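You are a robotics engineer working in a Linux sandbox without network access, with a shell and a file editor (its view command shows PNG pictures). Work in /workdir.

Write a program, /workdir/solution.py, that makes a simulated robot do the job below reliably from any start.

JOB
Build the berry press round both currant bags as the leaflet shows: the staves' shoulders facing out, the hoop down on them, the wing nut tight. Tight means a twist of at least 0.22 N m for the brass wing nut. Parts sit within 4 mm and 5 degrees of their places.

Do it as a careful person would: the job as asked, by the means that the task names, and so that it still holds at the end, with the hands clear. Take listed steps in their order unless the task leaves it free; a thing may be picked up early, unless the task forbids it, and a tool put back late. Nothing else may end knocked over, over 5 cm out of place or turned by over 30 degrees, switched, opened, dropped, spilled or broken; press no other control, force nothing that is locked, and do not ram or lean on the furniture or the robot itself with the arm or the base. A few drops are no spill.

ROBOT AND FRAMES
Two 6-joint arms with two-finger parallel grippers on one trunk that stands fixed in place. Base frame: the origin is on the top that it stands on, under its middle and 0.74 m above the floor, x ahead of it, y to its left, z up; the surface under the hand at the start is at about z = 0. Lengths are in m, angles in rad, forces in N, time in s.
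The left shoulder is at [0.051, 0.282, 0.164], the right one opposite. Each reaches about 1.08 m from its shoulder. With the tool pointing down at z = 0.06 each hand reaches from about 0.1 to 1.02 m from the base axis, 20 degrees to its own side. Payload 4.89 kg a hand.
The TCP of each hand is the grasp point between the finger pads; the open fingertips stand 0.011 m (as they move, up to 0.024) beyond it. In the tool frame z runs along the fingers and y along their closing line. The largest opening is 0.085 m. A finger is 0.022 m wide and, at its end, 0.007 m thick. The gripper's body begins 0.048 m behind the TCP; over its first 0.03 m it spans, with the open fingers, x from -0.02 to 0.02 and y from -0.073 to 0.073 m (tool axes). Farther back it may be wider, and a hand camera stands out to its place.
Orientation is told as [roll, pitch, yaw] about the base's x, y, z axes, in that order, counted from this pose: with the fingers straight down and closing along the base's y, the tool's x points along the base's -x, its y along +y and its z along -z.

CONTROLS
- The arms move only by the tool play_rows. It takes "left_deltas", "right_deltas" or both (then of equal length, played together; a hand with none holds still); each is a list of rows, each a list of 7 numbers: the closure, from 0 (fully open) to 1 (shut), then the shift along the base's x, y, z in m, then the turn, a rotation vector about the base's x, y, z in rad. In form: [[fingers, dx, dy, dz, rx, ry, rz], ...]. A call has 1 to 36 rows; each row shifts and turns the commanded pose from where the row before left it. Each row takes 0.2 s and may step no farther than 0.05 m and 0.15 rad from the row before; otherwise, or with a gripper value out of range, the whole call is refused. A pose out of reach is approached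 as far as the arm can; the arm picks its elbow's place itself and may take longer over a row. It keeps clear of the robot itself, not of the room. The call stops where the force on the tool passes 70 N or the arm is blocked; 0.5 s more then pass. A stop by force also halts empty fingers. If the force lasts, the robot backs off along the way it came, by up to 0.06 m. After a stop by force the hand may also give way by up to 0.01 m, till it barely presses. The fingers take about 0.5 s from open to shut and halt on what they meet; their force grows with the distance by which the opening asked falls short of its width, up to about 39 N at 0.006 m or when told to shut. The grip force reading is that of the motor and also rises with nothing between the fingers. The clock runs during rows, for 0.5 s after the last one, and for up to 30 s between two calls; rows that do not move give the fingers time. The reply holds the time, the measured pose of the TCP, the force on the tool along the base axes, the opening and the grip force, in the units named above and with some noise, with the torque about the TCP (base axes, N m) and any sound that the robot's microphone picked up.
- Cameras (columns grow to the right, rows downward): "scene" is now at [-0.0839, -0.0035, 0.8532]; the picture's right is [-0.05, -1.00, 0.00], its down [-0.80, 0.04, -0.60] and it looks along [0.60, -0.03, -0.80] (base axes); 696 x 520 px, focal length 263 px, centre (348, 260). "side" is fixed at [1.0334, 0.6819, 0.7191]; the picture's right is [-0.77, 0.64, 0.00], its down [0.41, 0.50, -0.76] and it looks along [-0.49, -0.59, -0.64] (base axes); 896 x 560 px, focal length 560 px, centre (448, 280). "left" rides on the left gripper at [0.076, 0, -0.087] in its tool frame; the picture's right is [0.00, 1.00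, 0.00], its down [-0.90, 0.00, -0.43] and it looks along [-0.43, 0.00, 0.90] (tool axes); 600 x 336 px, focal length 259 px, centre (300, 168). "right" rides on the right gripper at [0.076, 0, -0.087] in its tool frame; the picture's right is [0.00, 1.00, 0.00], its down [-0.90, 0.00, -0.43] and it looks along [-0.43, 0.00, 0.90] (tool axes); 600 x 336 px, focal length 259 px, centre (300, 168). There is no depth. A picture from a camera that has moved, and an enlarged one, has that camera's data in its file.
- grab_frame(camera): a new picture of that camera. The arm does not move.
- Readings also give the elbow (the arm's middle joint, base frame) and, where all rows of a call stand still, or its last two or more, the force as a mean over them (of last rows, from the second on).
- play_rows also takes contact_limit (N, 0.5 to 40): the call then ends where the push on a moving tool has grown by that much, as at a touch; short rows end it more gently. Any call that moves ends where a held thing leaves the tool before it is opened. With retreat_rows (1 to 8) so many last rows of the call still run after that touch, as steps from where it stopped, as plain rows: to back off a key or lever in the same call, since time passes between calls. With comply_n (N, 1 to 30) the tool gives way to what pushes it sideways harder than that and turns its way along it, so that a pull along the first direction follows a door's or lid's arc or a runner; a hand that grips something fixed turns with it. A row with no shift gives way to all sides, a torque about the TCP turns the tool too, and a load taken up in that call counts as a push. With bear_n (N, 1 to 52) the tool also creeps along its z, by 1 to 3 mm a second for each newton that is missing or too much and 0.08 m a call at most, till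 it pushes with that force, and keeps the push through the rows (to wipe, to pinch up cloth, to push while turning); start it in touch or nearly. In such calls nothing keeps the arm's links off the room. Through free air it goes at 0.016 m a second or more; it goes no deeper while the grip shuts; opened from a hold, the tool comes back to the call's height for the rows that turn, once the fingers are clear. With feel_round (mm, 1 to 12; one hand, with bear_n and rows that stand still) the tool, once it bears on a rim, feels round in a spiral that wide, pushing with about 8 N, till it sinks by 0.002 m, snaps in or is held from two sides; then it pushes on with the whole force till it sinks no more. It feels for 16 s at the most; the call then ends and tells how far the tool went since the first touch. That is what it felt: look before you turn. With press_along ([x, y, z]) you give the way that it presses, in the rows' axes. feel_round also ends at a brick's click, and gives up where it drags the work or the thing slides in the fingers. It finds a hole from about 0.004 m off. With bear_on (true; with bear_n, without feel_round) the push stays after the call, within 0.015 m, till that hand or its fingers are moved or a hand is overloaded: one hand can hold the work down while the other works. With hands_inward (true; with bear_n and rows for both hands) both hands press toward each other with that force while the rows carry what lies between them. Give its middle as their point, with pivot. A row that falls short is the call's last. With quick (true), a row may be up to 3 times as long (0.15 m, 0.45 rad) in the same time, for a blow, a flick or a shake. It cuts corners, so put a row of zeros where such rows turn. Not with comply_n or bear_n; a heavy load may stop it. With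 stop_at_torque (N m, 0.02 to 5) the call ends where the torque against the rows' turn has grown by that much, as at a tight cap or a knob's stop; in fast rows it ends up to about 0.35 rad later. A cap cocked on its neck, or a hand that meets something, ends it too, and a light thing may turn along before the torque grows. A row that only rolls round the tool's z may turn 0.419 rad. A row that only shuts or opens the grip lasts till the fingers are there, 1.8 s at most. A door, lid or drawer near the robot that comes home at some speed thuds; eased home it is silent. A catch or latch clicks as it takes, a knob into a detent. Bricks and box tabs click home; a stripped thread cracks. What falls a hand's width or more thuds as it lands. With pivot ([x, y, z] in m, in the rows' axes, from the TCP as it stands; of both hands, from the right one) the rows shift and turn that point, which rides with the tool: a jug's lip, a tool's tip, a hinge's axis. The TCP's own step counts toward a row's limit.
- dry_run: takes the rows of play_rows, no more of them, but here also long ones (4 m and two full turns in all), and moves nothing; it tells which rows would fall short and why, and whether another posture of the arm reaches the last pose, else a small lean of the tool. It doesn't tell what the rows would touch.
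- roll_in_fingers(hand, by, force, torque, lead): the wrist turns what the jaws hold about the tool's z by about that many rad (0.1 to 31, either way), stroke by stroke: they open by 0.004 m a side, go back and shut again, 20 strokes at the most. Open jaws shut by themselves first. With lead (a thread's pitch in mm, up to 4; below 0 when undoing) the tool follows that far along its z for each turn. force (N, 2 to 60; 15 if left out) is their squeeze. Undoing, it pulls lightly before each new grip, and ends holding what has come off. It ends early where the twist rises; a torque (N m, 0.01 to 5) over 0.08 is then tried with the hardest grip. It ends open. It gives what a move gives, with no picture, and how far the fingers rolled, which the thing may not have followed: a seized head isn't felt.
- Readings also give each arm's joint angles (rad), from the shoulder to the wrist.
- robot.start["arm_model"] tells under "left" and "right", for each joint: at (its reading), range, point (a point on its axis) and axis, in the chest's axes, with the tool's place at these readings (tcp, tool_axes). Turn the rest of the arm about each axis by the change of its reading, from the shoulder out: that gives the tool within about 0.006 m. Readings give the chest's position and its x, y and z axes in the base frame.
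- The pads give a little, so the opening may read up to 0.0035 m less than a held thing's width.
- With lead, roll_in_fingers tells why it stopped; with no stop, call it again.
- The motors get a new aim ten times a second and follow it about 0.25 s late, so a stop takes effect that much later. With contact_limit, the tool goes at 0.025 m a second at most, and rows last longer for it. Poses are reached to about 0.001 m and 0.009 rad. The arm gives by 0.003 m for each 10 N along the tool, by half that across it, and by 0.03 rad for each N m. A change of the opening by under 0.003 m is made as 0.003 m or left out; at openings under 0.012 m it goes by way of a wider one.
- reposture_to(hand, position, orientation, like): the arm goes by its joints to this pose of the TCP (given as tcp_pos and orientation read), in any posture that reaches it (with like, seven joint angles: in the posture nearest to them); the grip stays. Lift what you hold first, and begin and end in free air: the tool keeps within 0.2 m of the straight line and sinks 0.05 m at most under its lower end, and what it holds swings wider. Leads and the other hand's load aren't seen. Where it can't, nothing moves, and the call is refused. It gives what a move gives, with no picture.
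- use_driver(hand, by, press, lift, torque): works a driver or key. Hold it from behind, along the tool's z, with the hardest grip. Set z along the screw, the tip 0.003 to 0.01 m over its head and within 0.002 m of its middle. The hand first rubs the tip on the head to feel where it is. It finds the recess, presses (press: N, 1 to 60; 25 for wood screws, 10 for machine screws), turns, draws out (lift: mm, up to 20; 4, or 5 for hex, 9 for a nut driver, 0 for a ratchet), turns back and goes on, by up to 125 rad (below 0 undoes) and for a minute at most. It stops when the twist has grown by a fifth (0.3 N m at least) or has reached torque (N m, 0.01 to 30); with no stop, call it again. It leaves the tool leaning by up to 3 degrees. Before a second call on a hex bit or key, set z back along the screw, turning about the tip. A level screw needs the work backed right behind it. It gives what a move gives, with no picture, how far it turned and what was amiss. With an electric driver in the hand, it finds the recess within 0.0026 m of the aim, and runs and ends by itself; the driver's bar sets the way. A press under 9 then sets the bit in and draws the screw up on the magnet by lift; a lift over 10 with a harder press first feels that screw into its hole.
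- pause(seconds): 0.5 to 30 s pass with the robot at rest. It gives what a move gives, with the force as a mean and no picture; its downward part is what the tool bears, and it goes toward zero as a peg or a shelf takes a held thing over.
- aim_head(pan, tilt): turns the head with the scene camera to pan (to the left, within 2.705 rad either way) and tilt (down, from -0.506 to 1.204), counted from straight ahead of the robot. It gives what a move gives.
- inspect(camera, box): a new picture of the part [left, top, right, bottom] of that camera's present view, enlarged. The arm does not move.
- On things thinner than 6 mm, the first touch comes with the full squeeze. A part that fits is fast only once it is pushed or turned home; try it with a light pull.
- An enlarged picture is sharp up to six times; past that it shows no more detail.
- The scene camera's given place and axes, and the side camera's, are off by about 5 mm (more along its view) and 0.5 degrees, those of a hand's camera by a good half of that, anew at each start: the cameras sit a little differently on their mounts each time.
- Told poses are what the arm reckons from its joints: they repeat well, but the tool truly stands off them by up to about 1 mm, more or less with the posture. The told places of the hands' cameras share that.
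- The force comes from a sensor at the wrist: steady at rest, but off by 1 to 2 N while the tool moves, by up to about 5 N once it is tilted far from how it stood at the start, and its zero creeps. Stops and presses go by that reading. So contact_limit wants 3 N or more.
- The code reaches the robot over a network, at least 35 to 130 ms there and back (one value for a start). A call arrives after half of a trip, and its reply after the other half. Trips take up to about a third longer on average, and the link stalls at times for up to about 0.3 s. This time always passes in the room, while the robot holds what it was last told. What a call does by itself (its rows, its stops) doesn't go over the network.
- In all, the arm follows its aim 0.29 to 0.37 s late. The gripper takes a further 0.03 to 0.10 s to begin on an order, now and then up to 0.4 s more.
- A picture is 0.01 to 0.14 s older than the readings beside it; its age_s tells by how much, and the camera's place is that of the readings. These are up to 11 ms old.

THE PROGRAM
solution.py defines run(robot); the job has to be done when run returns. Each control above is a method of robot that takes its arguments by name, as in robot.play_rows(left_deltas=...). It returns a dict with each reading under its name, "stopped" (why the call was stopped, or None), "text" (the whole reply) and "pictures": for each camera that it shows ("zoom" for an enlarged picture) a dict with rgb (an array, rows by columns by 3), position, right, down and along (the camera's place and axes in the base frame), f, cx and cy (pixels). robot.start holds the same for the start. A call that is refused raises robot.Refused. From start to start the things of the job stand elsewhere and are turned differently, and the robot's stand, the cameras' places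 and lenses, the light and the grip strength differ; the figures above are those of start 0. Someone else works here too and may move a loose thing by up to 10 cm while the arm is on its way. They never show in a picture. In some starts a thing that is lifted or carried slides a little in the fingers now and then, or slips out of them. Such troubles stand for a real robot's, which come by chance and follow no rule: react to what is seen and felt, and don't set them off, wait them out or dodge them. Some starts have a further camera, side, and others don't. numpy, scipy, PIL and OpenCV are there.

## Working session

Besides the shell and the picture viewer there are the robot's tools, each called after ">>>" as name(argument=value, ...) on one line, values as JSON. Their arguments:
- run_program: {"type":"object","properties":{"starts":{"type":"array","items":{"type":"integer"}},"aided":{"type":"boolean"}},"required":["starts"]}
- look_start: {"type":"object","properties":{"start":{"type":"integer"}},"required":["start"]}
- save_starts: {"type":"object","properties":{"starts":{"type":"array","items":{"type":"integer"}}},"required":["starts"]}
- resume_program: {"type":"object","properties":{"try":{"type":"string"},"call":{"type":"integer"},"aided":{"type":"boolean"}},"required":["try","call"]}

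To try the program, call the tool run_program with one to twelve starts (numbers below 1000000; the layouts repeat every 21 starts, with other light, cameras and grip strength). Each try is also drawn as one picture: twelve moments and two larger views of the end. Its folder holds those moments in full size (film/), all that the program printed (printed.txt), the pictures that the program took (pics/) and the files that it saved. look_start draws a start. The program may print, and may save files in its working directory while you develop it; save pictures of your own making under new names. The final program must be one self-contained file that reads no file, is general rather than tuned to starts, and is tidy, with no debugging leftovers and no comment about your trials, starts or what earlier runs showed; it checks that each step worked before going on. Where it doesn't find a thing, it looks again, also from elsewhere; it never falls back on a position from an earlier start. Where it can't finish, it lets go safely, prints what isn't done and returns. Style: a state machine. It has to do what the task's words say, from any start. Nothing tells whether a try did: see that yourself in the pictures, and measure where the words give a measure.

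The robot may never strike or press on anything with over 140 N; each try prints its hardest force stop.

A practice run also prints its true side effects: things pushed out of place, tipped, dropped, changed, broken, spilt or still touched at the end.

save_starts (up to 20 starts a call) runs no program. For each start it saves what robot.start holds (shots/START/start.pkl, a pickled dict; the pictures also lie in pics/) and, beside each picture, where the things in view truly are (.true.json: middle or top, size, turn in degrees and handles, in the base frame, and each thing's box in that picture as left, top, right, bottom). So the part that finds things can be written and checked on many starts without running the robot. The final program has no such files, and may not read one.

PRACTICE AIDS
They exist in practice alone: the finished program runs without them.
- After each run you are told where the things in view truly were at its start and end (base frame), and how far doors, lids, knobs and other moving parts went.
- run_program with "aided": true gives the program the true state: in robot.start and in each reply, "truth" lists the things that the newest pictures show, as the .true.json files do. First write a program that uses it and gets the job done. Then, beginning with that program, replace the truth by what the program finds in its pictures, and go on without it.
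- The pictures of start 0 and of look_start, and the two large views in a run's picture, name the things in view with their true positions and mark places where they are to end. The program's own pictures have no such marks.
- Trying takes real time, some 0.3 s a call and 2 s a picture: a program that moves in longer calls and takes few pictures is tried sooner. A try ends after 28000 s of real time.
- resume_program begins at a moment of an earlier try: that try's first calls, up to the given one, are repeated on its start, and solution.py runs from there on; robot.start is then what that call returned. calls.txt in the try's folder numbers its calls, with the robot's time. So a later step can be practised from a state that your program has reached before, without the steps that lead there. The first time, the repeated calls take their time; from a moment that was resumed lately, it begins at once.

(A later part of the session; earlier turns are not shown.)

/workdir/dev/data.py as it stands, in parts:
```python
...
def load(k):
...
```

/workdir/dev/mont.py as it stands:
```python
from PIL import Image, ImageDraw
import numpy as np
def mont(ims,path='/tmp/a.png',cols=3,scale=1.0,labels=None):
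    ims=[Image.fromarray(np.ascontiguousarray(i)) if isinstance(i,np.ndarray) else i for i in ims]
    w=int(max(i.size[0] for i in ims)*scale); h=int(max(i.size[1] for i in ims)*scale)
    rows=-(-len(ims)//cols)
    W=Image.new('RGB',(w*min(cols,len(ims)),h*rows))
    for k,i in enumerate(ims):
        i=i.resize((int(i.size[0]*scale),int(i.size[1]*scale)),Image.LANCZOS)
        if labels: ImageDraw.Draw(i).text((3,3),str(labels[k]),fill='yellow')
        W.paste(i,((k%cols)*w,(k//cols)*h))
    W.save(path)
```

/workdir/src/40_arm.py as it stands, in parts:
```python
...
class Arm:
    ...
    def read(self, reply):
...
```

```bash
cd /workdir; cat src/30_fit.py src/40_arm.py src/45_room.py
```

```text
# ---------------------------------------------------------------- pictures and edge fits

CONTRAST = np.vstack([np.full(3, 1 / 3), np.sqrt(2) * (np.eye(3) - 1 / 3)]).astype(np.float32)


class View:
    """A picture with its camera's place. `hand` lists the (shape, pose) of the fingers in it."""

    def __init__(self, picture, mount=np.eye(4), hand=()):
        self.rgb = np.ascontiguousarray(picture["rgb"])
        axes = np.column_stack([picture["right"], picture["down"], picture["along"]])
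        self.told = pose(picture["position"], Rotation.from_matrix(axes).as_matrix())
        self.camera = self.told @ mount
        self.f = picture["f"]
        self.centre = np.array([picture["cx"], picture["cy"]]) - 0.5
        self.size = np.array(self.rgb.shape[1::-1])
        self.hand = list(hand)
        self._blurred, self._responses = {}, {}

    @property
    def eye(self):
        return self.camera[:3, 3]

    def local(self, points):
        return (points - self.eye) @ self.camera[:3, :3]

    def project(self, points):
        local = self.local(points)
        return self.centre + self.f * local[..., :2] / np.maximum(local[..., 2:], 1e-3)

    def rays(self, pixels):
        flat = (np.asarray(pixels, float) - self.centre) / self.f
        return np.concatenate([flat, np.ones_like(flat[..., :1])], -1) @ self.camera[:3, :3].T

    def on_level(self, pixels, z):
        rays = self.rays(pixels)
        return self.eye + rays * ((z - self.eye[2]) / np.minimum(rays[..., 2:], -1e-6))

    def holds(self, pixels, border=0):
        return ((pixels >= border) & (pixels <= self.size - 1 - border)).all(-1)

    def tones(self, step):
        """The picture on a scale that gives dark and bright edges like weight."""
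        if step not in self._blurred:
            image = np.log(self.rgb.astype(np.float32) + 40)
            self._blurred[step] = cv2.GaussianBlur(image, (0, 0), 0.7 * step)
        return self._blurred[step]

    def responses(self, spread):
        """For eight edge directions: how well an edge near each pixel runs that way (0 to 255)."""
        if spread not in self._responses:
            step = 1 if spread < 4 else 2
            slopes = [cv2.Sobel(self.tones(step), cv2.CV_32F, *order, scale=step / 8) for order in ((1, 0), (0, 1))]
            across, down = (cv2.transform(slope, CONTRAST) for slope in slopes)
            xx, xy, yy = (np.einsum("ijk,ijk->ij", a, b) for a, b in ((across, across), (across, down), (down, down)))
            along = [np.sqrt(np.abs(xx * c * c + xy * (2 * c * s) + yy * s * s)) for c, s in circle(1, 16)[:8].tolist()]
            disc = cv2.getStructuringElement(cv2.MORPH_ELLIPSE, (2 * spread + 1,) * 2)
            clear = [np.maximum(along[k] - 1.5 * along[k - 4], 0) for k in range(8)]
            self._responses[spread] = np.stack([cv2.dilate((255 * c / (c + 0.02)).astype(np.uint8), disc) for c in clear])
        return self._responses[spread]

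    def unhidden(self, points, others=()):
        free = np.ones(len(points), bool)
        rays = unit(points - self.eye)
        for shape, frame in (*self.hand, *others):
            middle = carry(frame, shape.middle) - self.eye
            near = np.flatnonzero(free & (middle @ middle - (rays @ middle) ** 2 < shape.radius ** 2))
            if len(near):
                back = inverse(frame)
                free[near] = ~shape.hides(carry(back, self.eye), carry(back, points[near] - 1.5 * MM * rays[near]))
        return free


def sample(image, pixels):
    pixels = pixels.astype(np.float32)
    return cv2.remap(image, pixels[..., 0], pixels[..., 1], cv2.INTER_LINEAR, borderMode=cv2.BORDER_REPLICATE)


class Edges:
    """The edge points of a posed shape in one view, each matched to a step in the picture."""

    FULL = 0.035

    def __init__(self, view, shape, frame, others=()):
        index = shape.seen_from(carry(inverse(frame), view.eye))
        points = carry(frame, shape.points[index])
        keep = view.holds(view.project(points), 3)
        keep[keep] = view.unhidden(points[keep], others)
        self.view, self.index, self.own = view, index[keep], shape.points[index[keep]]
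        self.tangents = shape.tangents[self.index]

    def _project(self, frame):
        points = carry(frame, self.own)
        pixels = self.view.project(points)
        along = self.view.project(points + MM * self.tangents @ frame[:3, :3].T) - pixels
        self.scale = self.view.local(points)[:, 2] / self.view.f
        self.share = np.clip(np.linalg.norm(along, axis=1) * self.scale / MM, 0, 1)
        self.normal = unit(along)[:, ::-1] * [1, -1]
        return points, pixels, unit(along)

    def sweep(self, frame, shifts, slack, most=120):
        """The summed edge response for each of many shifts of the pose, and the most it could be."""
        points = self._project(frame)[0]
        every = len(points) // most + 1
        maps = self.view.responses(int(np.clip(round(slack / np.median(self.scale)), 0, 6)))
        way = np.round(heading(self.normal[::every].T) * 8 / np.pi).astype(int) % 8
        pixels = np.clip(self.view.project(points[::every] + shifts[:, None]) + 0.5, 0, self.view.size - 1).astype(int)
        share = self.share[::every] * every
        return maps[way, pixels[..., 1], pixels[..., 0]] @ share / 255, share.sum()

    def match(self, frame, reach):
        """Looks for each point's step within `reach` (m) across its edge."""
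        view, (_, pixels, along) = self.view, self._project(frame)
        span = max(reach / np.median(self.scale), 1.5)
        step = 1 if span < 12 else 2 if span < 24 else 3
        offsets = step * np.arange(-int(span / step) - 3, int(span / step) + 4)
        line = pixels[:, None] + offsets[:, None] * self.normal[:, None]
        profile = sum(sample(view.tones(step), line + k * step * along[:, None]) for k in (-1.5, 0, 1.5)) / 3
        slope = np.linalg.norm((profile[:, 2:] - profile[:, :-2]) @ CONTRAST.T, axis=2) / 2
        before, peak, after = slope[:, :-2], slope[:, 1:-1], slope[:, 2:]
        worth = (peak >= before) * (peak > after) * peak / (peak + self.FULL)
        worth *= np.exp(-0.7 * (offsets[2:-2] / span) ** 2)
        best = np.arange(len(pixels)), worth.argmax(1)
        between = (before[best] - after[best]) / np.minimum(2 * (before[best] - 2 * peak[best] + after[best]), -1e-9)
        self.found = pixels + (offsets[2:-2][best[1]] + step * np.clip(between, -0.5, 0.5))[:, None] * self.normal
        self.strength = np.clip(peak[best] / self.FULL, 0, 1) * (worth[best] > 0)

    def misses(self, frame):
        """How far each point lies from its step (m), and how that changes as the point moves."""
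        view, points = self.view, carry(frame, self.own)
        local = view.local(points)
        miss = ((view.project(points) - self.found) * self.normal).sum(1) * self.scale
        inward = -(self.normal * local[:, :2]).sum(1) / local[:, 2]
        return points, miss, np.column_stack([self.normal, inward]) @ view.camera[:3, :3].T

    def weights(self, miss, reach):
        limit = np.maximum(reach, 1.5 * self.scale)
        return self.share * self.strength ** 2 * np.clip(1 - (miss / limit) ** 2, 0, 1) ** 2

    def agreement(self, frame):
        miss = self.misses(frame)[1]
        return self.strength * np.exp(-0.5 * (miss / np.maximum(0.5 * MM, 0.8 * self.scale)) ** 2)


def nudged(frame, middle, step):
    """The pose after a small shift and a small turn about `middle`."""
    change = turn(step[3:])
    return pose(middle + step[:3] + change @ (frame[:3, 3] - middle), change @ frame[:3, :3])


def visible_edges(views, shape, frame, others):
    edges = [Edges(view, shape, frame, others) for view in views]
    return [each for each in edges if len(each.own) > 5]


def edge_score(views, shape, frame, others=()):
    """The share of the shape's visible edges that the pictures bear out."""
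    edges = visible_edges(views, shape, frame, others)
    for each in edges:
        each.match(frame, 1.2 * MM)
    return sum(each.share @ each.agreement(frame) for each in edges) / (sum(each.share.sum() for each in edges) + 10)


def square_grid(reach, step, axes=np.eye(3)):
    ticks = step * np.arange(-round(reach / step), round(reach / step) + 1)
    return np.array(list(itertools.product(ticks, ticks))) @ axes[:, :2].T


def slide(views, shape, frame, shifts, slack, others=()):
    """Tries the pose at each shift. Gives the best one's score and pose."""
    total, most = np.zeros(len(shifts)), 10.0
    for edges in visible_edges(views, shape, frame, others):
        response, share = edges.sweep(frame, shifts, slack)
        total, most = total + response, most + share
    return total.max() / most, shifted(frame, shifts[total.argmax()])


LOOSE = np.array([20 * MM] * 3 + [20 * DEG] * 3)
FLAT = np.array([20 * MM, 20 * MM, 0.05 * MM, 0.05 * DEG, 0.05 * DEG, 20 * DEG])


def fit(views, shape, frame, others=(), reaches=(4, 2.5, 1.5, 1, 1), give=LOOSE, axes=np.eye(3)):
    """Draws the pose onto the pictures' edges. `give` tells how far it may stray, along `axes`."""
    start, start_middle = frame, carry(frame, shape.middle)
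    prior = np.kron(np.eye(2), axes.T) / np.asarray(give)[:, None]
    looked_from, edges = None, []
    for reach in np.array(reaches) * MM:
        if looked_from is None or apart(frame, looked_from)[0] > 2 * MM or apart(frame, looked_from)[1] > 2 * DEG:
            looked_from, edges = frame, visible_edges(views, shape, frame, others)
        if not edges:
            break
        for each in edges:
            each.match(frame, reach)
        for _ in range(2):
            middle = carry(frame, shape.middle)
            strayed = np.concatenate([middle - start_middle, turn_vector(frame[:3, :3] @ start[:3, :3].T)])
            normal, right = prior.T @ prior, -prior.T @ prior @ strayed
            for each in edges:
                points, miss, rate = each.misses(frame)
                rows = np.hstack([rate, np.cross(points - middle, rate)])
                weight = each.weights(miss, 1.3 * reach) / np.maximum(reach, each.scale) ** 2
                normal += rows.T @ (rows * weight[:, None])
                right -= rows.T @ (miss * weight)
            frame = nudged(frame, middle, np.linalg.solve(normal, right))
    return frame


def calibrate(views, shape, frame, others=()):
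    """Fits the pose of a shape that stands level together with the error of the camera's mount."""
    prior = 1 / np.concatenate([FLAT, [3 * MM] * 3, [0.4 * DEG] * 3]) ** 2
    mount = np.eye(4)
    for view in views:
        view.camera = view.told
    for coarse, reach in ((18, 2), (6, 1.5), (0, 1.5), (0, 1), (0, 1)):
        edges = visible_edges(views, shape, frame, others)
        for each in edges:
            shifts = square_grid(coarse * MM, MM, each.view.camera[:3, :3])
            each.match(slide([each.view], shape, frame, shifts, 0.7 * MM, others)[1] if coarse else frame, reach * MM)
        for _ in range(3):
            normal, right = np.diag(prior), np.zeros(12)
            right[6:] = -prior[6:] * np.concatenate([mount[:3, 3], turn_vector(mount[:3, :3])])
            for each in edges:
                points, miss, rate = each.misses(frame)
                own_rate = rate @ each.view.camera[:3, :3]
                rows = np.hstack([rate, np.cross(points - frame[:3, 3], rate),
                                  -own_rate, -np.cross(each.view.local(points), own_rate)])
                weight = each.weights(miss, 1.5 * (reach + coarse) * MM) / (2 * MM) ** 2
                normal += rows.T @ (rows * weight[:, None])
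                right -= rows.T @ (miss * weight)
            step = np.linalg.solve(normal, right)
            frame = nudged(frame, frame[:3, 3], step[:6] * [1, 1, 0, 0, 0, 1])
            mount = mount @ pose(step[6:9], turn(step[9:]))
            for view in views:
                view.camera = view.told @ mount
    return frame, mount


# ---------------------------------------------------------------- the arms

DOWN = np.diag([-1.0, 1.0, -1.0])
ROLL_LIMIT = 2.98
BALLS = np.array([0.065, 0.068] + [0.057] * 11 + [0.055] * 8 + [0.065] * 4 + [0.06, 0.1, 0.075])
UPPER_ARM, LINKS = slice(0, 13), slice(0, -3)


def wrist_of(side, tcp, along):
    """The wrist's place from the shoulder, the axes of the arm's plane, and the line of zero roll."""
    wrist = tcp - 0.242 * along - [0.06, 0.42 * side, 0.164]
    swing = np.arctan2(wrist[..., 1], wrist[..., 0])
    swing = swing + side * np.arcsin(np.minimum(0.134 / np.linalg.norm(wrist[..., :2], axis=-1), 1))
    out = np.stack([np.cos(swing), np.sin(swing), 0 * swing], -1)
    across = np.cross(UP, out)
    return wrist, out, across, unit(np.cross(along, across))


def roll_of(side, frames):
    along, back = frames[..., :3, 2], -frames[..., :3, 0]
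    zero = wrist_of(side, frames[..., :3, 3], along)[3]
    return np.arctan2((np.cross(zero, along) * back).sum(-1), (zero * back).sum(-1))


def rolled(side, tcp, along, roll):
    zero = wrist_of(side, tcp, along)[3]
    x_axis = -np.cos(roll) * zero - np.sin(roll) * np.cross(zero, along)
    return pose(tcp, np.column_stack([x_axis, np.cross(along, x_axis), along]))


def posture(side, frames):
    """Whether the arm reaches each of the tool's poses, and the middles of the balls that fill its links."""
    along = frames[:, :3, 2]
    wrist, out, across, zero = wrist_of(side, frames[:, :3, 3], along)
    knuckle = wrist - 0.1 * zero
    ahead, high = (knuckle * out).sum(1), knuckle[:, 2]
    bend = np.arccos(np.clip((ahead ** 2 + high ** 2 - 0.425 ** 2 - 0.392 ** 2) / (2 * 0.425 * 0.392), -1, 1))
    lean = np.arctan2(ahead, high) - np.arctan2(0.392 * np.sin(bend), 0.425 + 0.392 * np.cos(bend))
    pitch = lean + bend - np.arctan2(-zero[:, 2], (zero * out).sum(1))
    reaches = (bend > 0.4) & (bend < 2.7) & (np.abs(lean) < 1.5) & (pitch > -0.3) & (pitch < 3.4) & (ahead > 0.02)
    reaches &= (np.abs((along * across).sum(1)) < 0.88) & (np.abs(roll_of(side, frames)) < ROLL_LIMIT)
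    elbow = 0.425 * (np.sin(lean)[:, None] * out + np.cos(lean)[:, None] * UP)
    offset = -side * 0.134 * across
    balls = [[0.8 * offset, 1.12 * offset], np.linspace(1.03 * offset, elbow + 1.03 * offset, 12)[1:],
             np.linspace(elbow, knuckle - offset, 8), [knuckle - offset / 2, knuckle, (knuckle + wrist) / 2, wrist],
             [wrist + 0.07 * along, wrist + 0.14 * along, wrist + 0.21 * along]]
    return reaches, np.concatenate(balls).transpose(1, 0, 2) + [0.06, 0.42 * side, 0.164]


def glide(side, start, end, speed=0.22, spin=0.65):
    """One pose a row from `start` to `end`, eased at both ends. Long turns keep the roll in range."""
    length, angle = apart(start, end)
    rolls = roll_of(side, np.array([start, end]))
    by_roll = angle > 0.5 or abs(rolls[1] - rolls[0]) > np.pi
    if by_roll:
        angle = max(angle, abs(rolls[1] - rolls[0]))
    cruise = max(length / speed, angle / spin) / 0.2
    while True:
        count = int(np.ceil(cruise)) + 2
        pace = np.minimum(np.minimum(np.arange(count), np.arange(count)[::-1]) + 0.8, 2.2)
        poses = []
        for share in np.cumsum(pace) / pace.sum():
            tcp = start[:3, 3] + share * (end[:3, 3] - start[:3, 3])
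            if by_roll:
                along = unit(start[:3, 2] + share * (end[:3, 2] - start[:3, 2]))
                poses.append(rolled(side, tcp, along, rolls[0] + share * (rolls[1] - rolls[0])))
            else:
                poses.append(pose(tcp, turn(share * turn_vector(end[:3, :3] @ start[:3, :3].T)) @ start[:3, :3]))
        if all(apart(a, b)[1] < 0.148 for a, b in zip([start, *poses], poses)):
            return poses
        cruise *= 1.1


def looking(eye, target, swing=0.0):
    """The tool's pose that sets its camera at `eye`, aimed at `target`, with the fingers toward `swing`."""
    axes = levelling(-UP, unit(np.subtract(target, eye))) @ rot_z(swing) @ rot_y(np.arctan2(-SIGHT[0], SIGHT[2])) @ DOWN
    return pose(eye - axes @ LENS, axes)


class Arm:
    """One arm with its gripper and its camera."""

    def __init__(self, robot, name):
        self.robot, self.name, self.side = robot, name, 1 if name == "left" else -1
        self.closure, self.mount = 0.0, np.eye(4)
        self.read(robot.start)
        self.aim = self.pose

    def read(self, reply):
        axes = Rotation.from_euler("xyz", reply[self.name + "_orientation"]).as_matrix() @ DOWN
        self.pose = pose(reply[self.name + "_tcp_pos"], axes)
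        self.force = np.array(reply[self.name + "_force"])
        self.torque = np.array(reply[self.name + "_wrist_torque"])
        self.width = reply[self.name + "_grip_width"]
        self.squeeze = reply[self.name + "_gripper_force"]
        self.reply = reply

    def follow(self, poses, **options):
        """Plays one row for each pose. Gives the reason if the robot stopped early."""
        rows = [[self.closure, *(b[:3, 3] - a[:3, 3]).tolist(), *turn_vector(b[:3, :3] @ a[:3, :3].T).tolist()]
                for a, b in zip([self.aim, *poses], poses)]
        for first in range(0, len(rows), 36):
            self.read(self.robot.play_rows(**{self.name + "_deltas": rows[first:first + 36]}, **options))
            if self.reply["stopped"]:
                self.aim = self.pose
                return self.reply["stopped"]
        shift, angle = apart(self.pose, poses[-1])
        astray = (shift > 4 * MM or angle > 2.5 * DEG) and np.linalg.norm(self.force) < 8
        self.aim = self.pose if astray else poses[-1]
        return None

    def move(self, end, speed=0.22, **options):
        return self.follow([*glide(self.side, self.aim, end, speed), end], **options)

    def set_width(self, width):
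        self.closure = float(np.clip(1 - width / WIDEST, 0, 1))
        self.follow([self.aim] * 3)

    def hand(self):
        return [(fingers(round(min(self.width, WIDEST) / MM)), self.pose)]

    def picture(self, window=None):
        """The camera's whole picture, or an enlarged window (left, top, right, bottom) of it."""
        if window is None:
            return self.robot.grab_frame(camera=self.name)["pictures"][self.name]
        return self.robot.inspect(camera=self.name, box=[int(v) for v in window])["pictures"]["zoom"]

    def view(self, window=None):
        return View(self.picture(window), self.mount, self.hand())


# ---------------------------------------------------------------- what stands in the hand's way

CORNER, CELLS = np.array([0.0, -0.85]), np.array([850, 1700])
MARGINS = np.array([1, 2, 3.5, 6, 10]) * MM
TRAVEL_MARGIN = 20 * MM


class Thing:
    """A shape at a known pose."""

    def __init__(self, shape, frame):
        self.shape, self.frame = shape, frame
        self._drawn_at, self._patches = None, {}

    @property
    def middle(self):
        return carry(self.frame, self.shape.middle)

    def patches(self, margin):
        """The heights of its bodies, grown by the margin, each with its window in the height map."""
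        if self._drawn_at is not self.frame:
            self._drawn_at, self._patches = self.frame, {}
        if margin not in self._patches:
            self._patches[margin] = [self._patch(solid, margin) for solid in self.shape.solids]
        return self._patches[margin]

    def _patch(self, solid, margin):
        corners = carry(self.frame, solid.corners)
        low, high = (np.clip((end[:2] - CORNER) / MM, 0, CELLS).astype(int)
                     for end in (corners.min(0) - margin, corners.max(0) + margin + MM))
        x, y = (CORNER[k] + MM * (np.arange(low[k], high[k], dtype=np.float32) + 0.5) for k in (0, 1))
        top = np.full((len(x), len(y)), corners[:, 2].max() + margin, np.float32)
        bottom = np.full_like(top, -1)
        for nx, ny, nz, offset in solid.planes @ inverse(self.frame):
            height = (margin - offset - nx * x[:, None] - ny * y) / (nz if abs(nz) > 1e-6 else 1e-6)
            np.minimum(top, height, out=top) if nz > -1e-6 else np.maximum(bottom, height, out=bottom)
        return np.s_[low[0]:high[0], low[1]:high[1]], np.where(top >= bottom, top, 0)


class Ground:
    """The table and some things on it, as height maps. What is clear of them stays so on the way up."""

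    def __init__(self, things):
        self.things, self._maps, self._tree = list(things), {}, None

    def heights(self, points, margin=0.0):
        if margin not in self._maps:
            heights = self._maps[margin] = np.full(CELLS, margin, np.float32)
            for thing in self.things:
                for window, patch in thing.patches(margin):
                    np.maximum(heights[window], patch, out=heights[window])
        cells = np.clip((points[..., :2] - CORNER) / MM, 0, CELLS - 1).astype(int)
        return self._maps[margin][cells[..., 0], cells[..., 1]]

    def depth(self, points, margin):
        """How far each set of points would have to rise to keep the margin."""
        return (self.heights(points, margin) - points[..., 2]).max(-1)

    def clearance(self, points):
        """The widest of the standard margins that each set of points keeps, or 0."""
        kept, open_sets = np.zeros(len(points)), np.arange(len(points))
        for margin in MARGINS:
            open_sets = open_sets[self.depth(points[open_sets], margin) <= 0]
            kept[open_sets] = margin
        return kept

    def distance(self, points):
        if self._tree is None:
            self._tree = cKDTree(np.vstack([carry(thing.frame, thing.shape.skin) for thing in self.things]))
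        return np.minimum(self._tree.query(points, distance_upper_bound=0.12)[0], points[..., 2])


def spread(frames, points):
    """The points as each of the frames carries them."""
    return points @ frames[:, :3, :3].transpose(0, 2, 1) + frames[:, None, :3, 3]


def hand_points(width):
    return np.vstack([fingers(round(min(width, WIDEST) / MM)).skin, PALM.skin])


def arm_fits(arm, frames, ground):
    """For each tool pose: is it in reach, with the links clear of the things, the hand and the other arm?"""
    fits, balls = posture(arm.side, frames)
    fits &= (ground.distance(balls[:, LINKS]) > BALLS[LINKS] + 2 * MM).all(1)
    own = np.linalg.norm(spread(frames, PALM.corners)[:, :, None] - balls[:, None, UPPER_ARM], axis=3)
    others = np.linalg.norm(balls[:, :, None] - posture(-arm.side, arm.other.pose[None])[1][0], axis=3)
    return fits & (own > BALLS[UPPER_ARM] + 0.02).all((1, 2)) & (others > BALLS[:, None] + BALLS + 0.02).all((1, 2))


def route(arm, ground, start, end, points):
    """Row by row from start to end: straight if that is clear, else up, across and down. None if no way is."""
    def at_least(frame, level):
        return shifted(frame, UP * max(level - frame[2, 3], 0))

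    def lowest_level(stops):
        frames = np.array([frame for a, b in zip(stops, stops[1:]) for frame in glide(arm.side, a, b, 0.08, 0.4)])
        depth = ground.depth(spread(frames, points[::3]), TRAVEL_MARGIN)
        return (frames[:, 2, 3] + depth)[depth > 0].max(initial=0)

    middle = (start[:3, 3] + end[:3, 3]) / 2
    detours = [[]] + [[rolled(arm.side, np.array([x, middle[1], middle[2]]), -UP, roll_of(arm.side, end))] for x in (0.45, 0.55)]
    for extra, detour in itertools.product((0, 0.08, 0.16), detours):
        level = lowest_level([start, *detour, end])
        if extra:
            level = max(level, min(start[2, 3], end[2, 3])) + extra
        stops = [start, *(at_least(frame, level) for frame in (start, *detour, end)), end]
        legs = [glide(arm.side, a, b) for a, b in zip(stops, stops[1:]) if sum(apart(a, b)) > 1e-5]
        frames = [frame for leg in legs for frame in leg] + [end, end]
        fits = arm_fits(arm, np.array(frames), ground)
        if fits[-1] and fits[fits.argmax():].all() and fits.argmax() < 6:
            return frames
    return None
```

```bash
cd /workdir; cat dev/collect.py dev/data.py dev/lib.py
```

```text
import pickle
def mosaic(arm):
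    tiles = [[arm.picture((u, v, u + 250, v + 140)) for u in (50, 300)] for v in (0, 140)]
    return dict(tiles[0][0], rgb=np.vstack([np.hstack([tile["rgb"] for tile in row]) for row in tiles]))

def run(robot):
    L, R = Arm(robot, "left"), Arm(robot, "right")
    L.other, R.other = R, L
    out = {}
    v = View(robot.start["pictures"]["scene"])
    sc, F = max((slide([v], LEAFLET, pose([0.27, 0, 0], rot_z(a * DEG)), square_grid(0.15, 0.005), 0.004) for a in range(-20, 21, 2)), key=lambda t: t[0])
    F = fit([v], LEAFLET, F, reaches=(8, 5, 3, 3), give=FLAT)
    leaf = Thing(LEAFLET, F)
    unknown = Thing(Shape([box(300, 750, -700, 700, 0, 200)], spacing=200, skin=30), np.eye(4))
    ground = Ground([leaf, unknown, Thing(BEHIND, np.eye(4))])
    def go(a, p, g=None):
        r = route(a, g or ground, a.aim, p, hand_points(a.width))
        if r is None: print("no route", a.name, p[:3, 3]); return False
        st = a.follow(r)
        if st or apart(a.pose, p)[0] > 0.002: print("TROUBLE", st, a.pose[:3, 3] - p[:3, 3])
        return True
    for a in (L, R):
        go(a, pose([0.40, 0.26 * a.side, 0.42], DOWN))
    off = carry(F, [-0.115, 0, 0.215])[1]
    if abs(off) > 0.012:
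        a = R if off > 0 else L
        shift = -off / F[1, 1] * F[:3, 1]
        down = unit(F[:3, :3] @ [143, 0, -267.5])
        y = a.side * unit(np.cross(down, F[:3, 1]))
        cands = []
        behind = Ground([Thing(BEHIND, np.eye(4))])
        for along in np.arange(0.0, 0.191, 0.01):
            for lean in (-30, -20, -10, 0, 10):
                z = np.cos(lean * DEG) * down - a.side * np.sin(lean * DEG) * F[:3, 1]
                g = pose(carry(F, [-0.144, a.side * along, 0.267]) + 0.005 * down, np.column_stack([np.cross(y, z), y, z]))
                fr = np.array([shifted(g, s1 * shift - s2 * down) for s1 in (0, 1) for s2 in (0, 0.06)])
                if arm_fits(a, fr, behind).all():
                    cands.append(((behind.distance(posture(a.side, fr)[1]) - BALLS).min() - abs(lean) * 1e-4, along, lean, g))
        room, along, lean, g = max(cands, key=lambda c: c[0])
        print(len(cands), round(room, 3), along, lean)
        a.set_width(0.05)
        if go(a, shifted(g, -0.06 * down)):
            out["leafview"] = a.picture()
            a.move(g, 0.08); f0 = a.force
            a.set_width(0); a.follow([a.aim] * 2)
            w, f1 = a.width, a.force
            st = a.move(shifted(g, shift), 0.05); f2 = a.force
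            a.set_width(0.04)
            a.move(shifted(a.aim, -0.06 * down), 0.1)
            v = View(robot.grab_frame(camera="scene")["pictures"]["scene"])
            sc2, F2 = slide([v], LEAFLET, shifted(F, shift), square_grid(0.05, 0.003), 0.003)
            F2 = fit([v], LEAFLET, F2, reaches=(5, 3, 3), give=FLAT)
            print("leaflet", round(off, 3), "w", w, f0, f1, f2, st, "err", np.round(F2[:2, 3] - F[:2, 3] - shift[:2], 4), round((heading(F2[:, 0]) - heading(F[:, 0])) / DEG, 1), round(sc2, 2))
            leaf.frame = F2
            ground = Ground([leaf, unknown, Thing(BEHIND, np.eye(4))])
        a.set_width(1)
        go(a, pose([0.40, 0.26 * a.side, 0.42], DOWN))
    out["leaflet"] = leaf.frame
    park = lambda a: go(a, pose([0.34, 0.56 * a.side, 0.48], DOWN))
    park(L); park(R)
    for a in (R, L):
        s = a.side
        rec = out[a.name] = dict(survey=[], base=[])
        for ex, ey, ty in ((0.44, 0.56, 0.42), (0.30, 0.33, 0.32), (0.44, 0.30, 0.30), (0.57, 0.33, 0.32), (0.44, 0.04, 0.18)):
            if go(a, looking(np.array([ex, s * ey, 0.50]), [0.56, s * ty, 0.0])):
                rec["survey"].append(dict(pose=a.pose, pic=mosaic(a)))
        if a is R:
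            vs = [View(r["pic"], hand=[(fingers(85), r["pose"])]) for r in rec["survey"][-3:]]
            sc, B = max((slide(vs, BASE, pose([0.48, 0, 0], rot_z(y * DEG)), square_grid(0.16, 0.004), 0.004) for y in range(0, 36, 6)), key=lambda t: t[0])
            print("base", round(sc, 2), B[:2, 3])
        m = B[:3, 3] + [0, 0, 0.04]
        for dx, dy, swing in ((0, 0, 0), (-0.13, 0, 0), (0, 0.14 * s, -1.5 * s), (0.12, 0, -2.6 * s), (0, -0.11 * s, 1.4 * s), (0.08, 0.1 * s, 0)):
            if go(a, looking(m + [dx, dy, 0.35], m + [0, 0, 0.02], swing)):
                rec["base"].append(dict(pose=a.pose, pic=a.picture((125, 70, 475, 266))))
        park(a)
    out["scene"] = robot.grab_frame(camera="scene")["pictures"]["scene"]
    pickle.dump(out, open("survey.pkl", "wb"))
exec(open('/workdir/dev/lib.py').read())
import os
def load(k):
    f=sorted(glob.glob(f'/workdir/runs/*_start{k}/survey.pkl'))[-1]; S=pickle.load(open(f,'rb'))
    c=f.replace('survey.pkl','cal.pkl')
    mk=lambda r,m=np.eye(4): View(r['pic'],m,[(fingers(85),r['pose'])])
    if not os.path.exists(c):
        vs=[mk(r) for r in S['right']['survey'][-3:]]
        sc,B=max((slide(vs,BASE,pose([0.48,0,0],rot_z(y*DEG)),square_grid(0.16,0.004),0.004) for y in range(0,36,4)),key=lambda t:t[0])
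        out={}
        for h in ('right','left'):
            vs=[mk(r) for r in S[h]['base']]
            F,m=calibrate(vs,BASE,B); out[h]=(F,m)
            print(k,h,len(vs),F[:2,3],round(heading(F[:,0])/DEG,2),m[:3,3]*1e3,turn_vector(m[:3,:3])/DEG,round(edge_score(vs,BASE,F),2))
        pickle.dump(out,open(c,'wb'))
    cal=pickle.load(open(c,'rb'))
    T=json.load(open(f'/workdir/shots/{k}/pics/000_scene.true.json'))['things']
    return dict(S=S,cal=cal,truth=T,views={h:[mk(r,cal[h][1]) for r in S[h]['survey']] for h in ('right','left')},close={h:[mk(r,cal[h][1]) for r in S[h]['base']] for h in ('right','left')})
STARTS=[0,1,2,3,12,13,14,17,18]
import glob, pickle, sys, json, time
sys.path.insert(0,'/workdir/dev')
for _f in sorted(glob.glob('/workdir/src/*.py')):
    exec(compile(open(_f).read(),_f,'exec'))
from mont import mont
from grid import rect
np.set_printoptions(precision=4,suppress=True,linewidth=160)
def overlay(view,items,k=2,others=(),crop=None):
    im=cv2.resize(view.rgb,None,fx=k,fy=k,interpolation=cv2.INTER_CUBIC); allp=[]
    for shape,frame in items:
        e=Edges(view,shape,frame,[o for o in list(others)+list(items) if o[1] is not frame])
        if len(e.own)==0: continue
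        p=(view.project(carry(frame,e.own))+0.5)*k-0.5; allp.append(p)
        for u,v in p: cv2.circle(im,(int(round(u*16)),int(round(v*16))),14,(0,255,0),-1,cv2.LINE_AA,4)
    if crop and allp:
        c=(np.vstack(allp).min(0)+np.vstack(allp).max(0))/2
        im=cv2.getRectSubPix(im,crop,(float(c[0]),float(c[1])))
    return im
def pdict(v):
    return dict(rgb=v.rgb,position=v.eye,right=v.camera[:3,0],down=v.camera[:3,1],along=v.camera[:3,2],f=v.f,cx=v.centre[0]+.5,cy=v.centre[1]+.5)
def fit_dims(make,par,free,groups,reaches=(2,1.5,1,0.7,0.7),mount=None,give=LOOSE):
    """groups: list of [views, frame]; refines free params, frames (and mount)"""
    from scipy.optimize import least_squares
    for reach in reaches:
        sh=Shape(**make(par)); E=[]
        for g in groups:
            es=visible_edges(g[0],sh,g[1],())
            for e in es: e.match(g[1],reach*MM); e.w=np.sqrt(e.weights(e.misses(g[1])[1],reach*1.5*MM))
            E.append(es)
        def unpack(x):
            p=dict(par); p.update({k:par[k]+x[i] for i,k in enumerate(free)}); n=len(free)
            fr=[nudged(g[1],g[1][:3,3],x[n+6*i:n+6*i+6]*[MM,MM,MM,.01,.01,.01]) for i,g in enumerate(groups)]
            m=None if mount is None else mount@pose(x[-6:-3]*MM,turn(x[-3:]*.01))
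            return p,fr,m
        def res(x):
            p,fr,m=unpack(x); d=make(p); V=np.vstack([*d['bodies'],*d.get('rims',())])*MM; out=[]
            P=V[sh.ends[:,0]]+sh.share*(V[sh.ends[:,1]]-V[sh.ends[:,0]])
            for es,f in zip(E,fr):
                for e in es:
                    if m is not None: e.view.camera=e.view.told@m
                    e.own=P[e.index]; out.append(e.misses(f)[1]*e.w/MM)
            n=len(free)
            out.append(x[:n]*0.1); out.append((x[n:n+6*len(groups)].reshape(-1,6)*[MM,MM,MM,.01,.01,.01]/give).ravel())
            return np.concatenate(out)
        x=least_squares(res,np.zeros(len(free)+6*len(groups)+(0 if mount is None else 6)),loss='soft_l1',f_scale=0.3,diff_step=None,max_nfev=8).x
        r=res(x); par,fr,mount=unpack(x)
        for g,f in zip(groups,fr): g[1]=f
    print('rms',np.sqrt((r**2).mean()).round(3),{k:round(float(v),2) for k,v in par.items()})
    return par,mount
```

View /workdir/start0/pics/000_side.png

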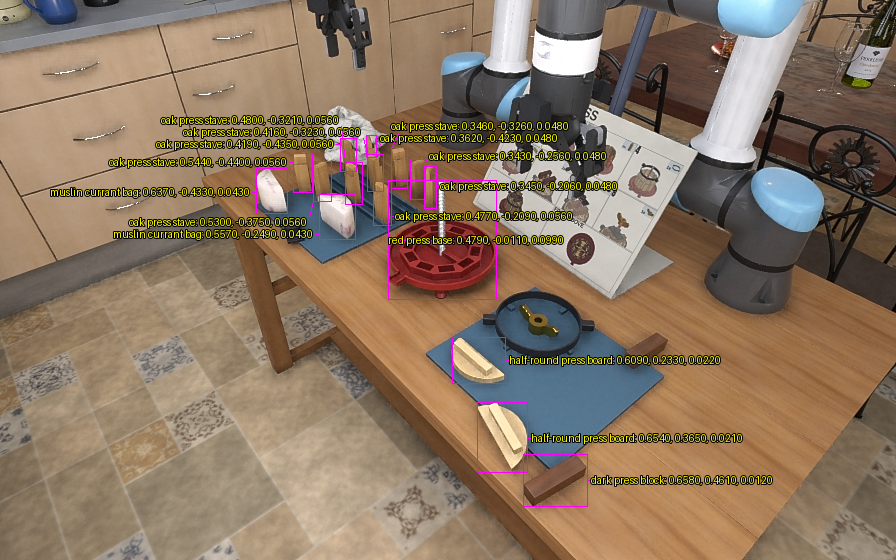

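```bash
cd /workdir; cat dev/mont.py dev/grid.py; cat > /tmp/a.py <<'E'
exec(open('/workdir/dev/data.py').read())
D=load(0)
ims=[v.rgb for h in ('right','left') for v in D['views'][h][1:4]]
im=np.vstack([np.hstack([cv2.resize(i,(600,336),interpolation=cv2.INTER_AREA) for i in ims[k:k+3]]) for k in (0,3)])
cv2.imwrite('/workdir/pics/a.png',im[...,::-1])
for t in D['truth']: print(t)
E
python3 /tmp/a.py
```

```text
from PIL import Image, ImageDraw
import numpy as np
def mont(ims,path='/tmp/a.png',cols=3,scale=1.0,labels=None):
    ims=[Image.fromarray(np.ascontiguousarray(i)) if isinstance(i,np.ndarray) else i for i in ims]
    w=int(max(i.size[0] for i in ims)*scale); h=int(max(i.size[1] for i in ims)*scale)
    rows=-(-len(ims)//cols)
    W=Image.new('RGB',(w*min(cols,len(ims)),h*rows))
    for k,i in enumerate(ims):
        i=i.resize((int(i.size[0]*scale),int(i.size[1]*scale)),Image.LANCZOS)
        if labels: ImageDraw.Draw(i).text((3,3),str(labels[k]),fill='yellow')
        W.paste(i,((k%cols)*w,(k//cols)*h))
    W.save(path)
import numpy as np, cv2
def proj(p,X):
    d=X-p['position']; z=d@p['along']
    return np.stack([p['cx']+p['f']*(d@p['right'])/z-0.5,p['cy']+p['f']*(d@p['down'])/z-0.5],-1)
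def rect(p,o,u,v,ur,vr,ppm=4,grid=10,gamma=1.0):
    """orthophoto of the plane o + a u + b v (a,b in mm); b upward"""
    a=np.arange(ur[0],ur[1],1/ppm); b=np.arange(vr[1],vr[0],-1/ppm)
    A,B=np.meshgrid(a,b)
    X=np.array(o)+(A[...,None]*np.array(u)+B[...,None]*np.array(v))*1e-3
    uv=proj(p,X).astype(np.float32)
    im=cv2.remap(p['rgb'],uv[...,0],uv[...,1],cv2.INTER_CUBIC)
    im=(255*(im/255.)**gamma).astype(np.uint8)
    ov=im.copy()
    for x in range(int(np.ceil(ur[0]/grid))*grid,int(ur[1]),grid):
        c=int(round((x-ur[0])*ppm)); cv2.line(ov,(c,0),(c,im.shape[0]),(0,255,0) if x else (255,0,0),1)
    for y in range(int(np.ceil(vr[0]/grid))*grid,int(vr[1]),grid):
        r=int(round((vr[1]-y)*ppm)); cv2.line(ov,(0,r),(im.shape[1],r),(0,255,0) if y else (255,0,0),1)
    im=cv2.addWeighted(im,0.7,ov,0.3,0)
    for x in range(int(np.ceil(ur[0]/grid/2))*grid*2,int(ur[1]),grid*2):
        cv2.putText(im,str(x),(int((x-ur[0])*ppm)+1,10),0,0.35,(255,255,0),1)
    for y in range(int(np.ceil(vr[0]/grid/2))*grid*2,int(vr[1]),grid*2):
        cv2.putText(im,str(y),(1,int((vr[1]-y)*ppm)-1),0,0.35,(255,255,0),1)
    return im
{'name': 'red press base', 'centre': [0.479, -0.011, 0.099], 'size': [0.216, 0.236, 0.197], 'yaw': 94.0, 'tilt': 0, 'foot_top_z': [0.0, 0.197], 'box': [315, 246, 373, 301]}
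{'name': 'oak press stave', 'centre': [0.419, -0.435, 0.056], 'size': [0.018, 0.03, 0.096], 'yaw': -178.0, 'tilt': 0, 'foot_top_z': [0.008, 0.104], 'box': [452, 269, 470, 286]}
{'name': 'oak press stave', 'centre': [0.362, -0.423, 0.048], 'size': [0.018, 0.03, 0.096], 'yaw': 153.0, 'tilt': 0, 'foot_top_z': [0.0, 0.096], 'box': [453, 283, 471, 303]}
{'name': 'oak press stave', 'centre': [0.416, -0.323, 0.056], 'size': [0.018, 0.03, 0.096], 'yaw': -178.0, 'tilt': 0, 'foot_top_z': [0.008, 0.104], 'box': [423, 271, 438, 288]}
{'name': 'oak press stave', 'centre': [0.343, -0.256, 0.048], 'size': [0.018, 0.03, 0.096], 'yaw': -91.0, 'tilt': 0, 'foot_top_z': [0.0, 0.096], 'box': [410, 289, 421, 310]}
{'name': 'oak press stave', 'centre': [0.346, -0.326, 0.048], 'size': [0.018, 0.03, 0.096], 'yaw': 76.0, 'tilt': 0, 'foot_top_z': [0.0, 0.096], 'box': [430, 288, 442, 309]}
{'name': 'oak press stave', 'centre': [0.544, -0.44, 0.056], 'size': [0.018, 0.03, 0.096], 'yaw': 60.0, 'tilt': 0, 'foot_top_z': [0.008, 0.104], 'box': [446, 241, 459, 262]}
{'name': 'oak press stave', 'centre': [0.53, -0.375, 0.056], 'size': [0.018, 0.03, 0.096], 'yaw': -77.0, 'tilt': 0, 'foot_top_z': [0.008, 0.104], 'box': [431, 244, 443, 265]}
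{'name': 'oak press stave', 'centre': [0.48, -0.321, 0.056], 'size': [0.018, 0.03, 0.096], 'yaw': 2.0, 'tilt': 0, 'foot_top_z': [0.008, 0.104], 'box': [419, 258, 434, 274]}
{'name': 'oak press stave', 'centre': [0.345, -0.206, 0.048], 'size': [0.018, 0.03, 0.096], 'yaw': 128.0, 'tilt': 0, 'foot_top_z': [0.0, 0.096], 'box': [395, 289, 409, 311]}
{'name': 'oak press stave', 'centre': [0.477, -0.209, 0.056], 'size': [0.018, 0.03, 0.096], 'yaw': 2.0, 'tilt': 0, 'foot_top_z': [0.008, 0.104], 'box': [391, 260, 403, 275]}
{'name': 'muslin currant bag', 'centre': [0.557, -0.249, 0.043], 'size': [0.102, 0.044, 0.07], 'yaw': 92.0, 'tilt': 0, 'foot_top_z': [0.008, 0.078], 'box': [388, 242, 415, 261]}
{'name': 'half-round press board', 'centre': [0.654, 0.365, 0.021], 'size': [0.111, 0.048, 0.028], 'yaw': 74.0, 'tilt': 11, 'foot_top_z': [0.0, 0.042], 'box': [242, 238, 267, 250]}
{'name': 'dark press block', 'centre': [0.658, 0.461, 0.012], 'size': [0.024, 0.09, 0.024], 'yaw': 81.0, 'tilt': 0, 'foot_top_z': [0.0, 0.024], 'box': [221, 235, 236, 255]}
{'name': 'muslin currant bag', 'centre': [0.637, -0.433, 0.043], 'size': [0.102, 0.044, 0.07], 'yaw': -100.0, 'tilt': 0, 'foot_top_z': [0.008, 0.078], 'box': [430, 227, 458, 246]}
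{'name': 'half-round press board', 'centre': [0.609, 0.233, 0.022], 'size': [0.111, 0.048, 0.028], 'yaw': -90.0, 'tilt': 0, 'foot_top_z': [0.008, 0.036], 'box': [268, 246, 296, 257]}
```

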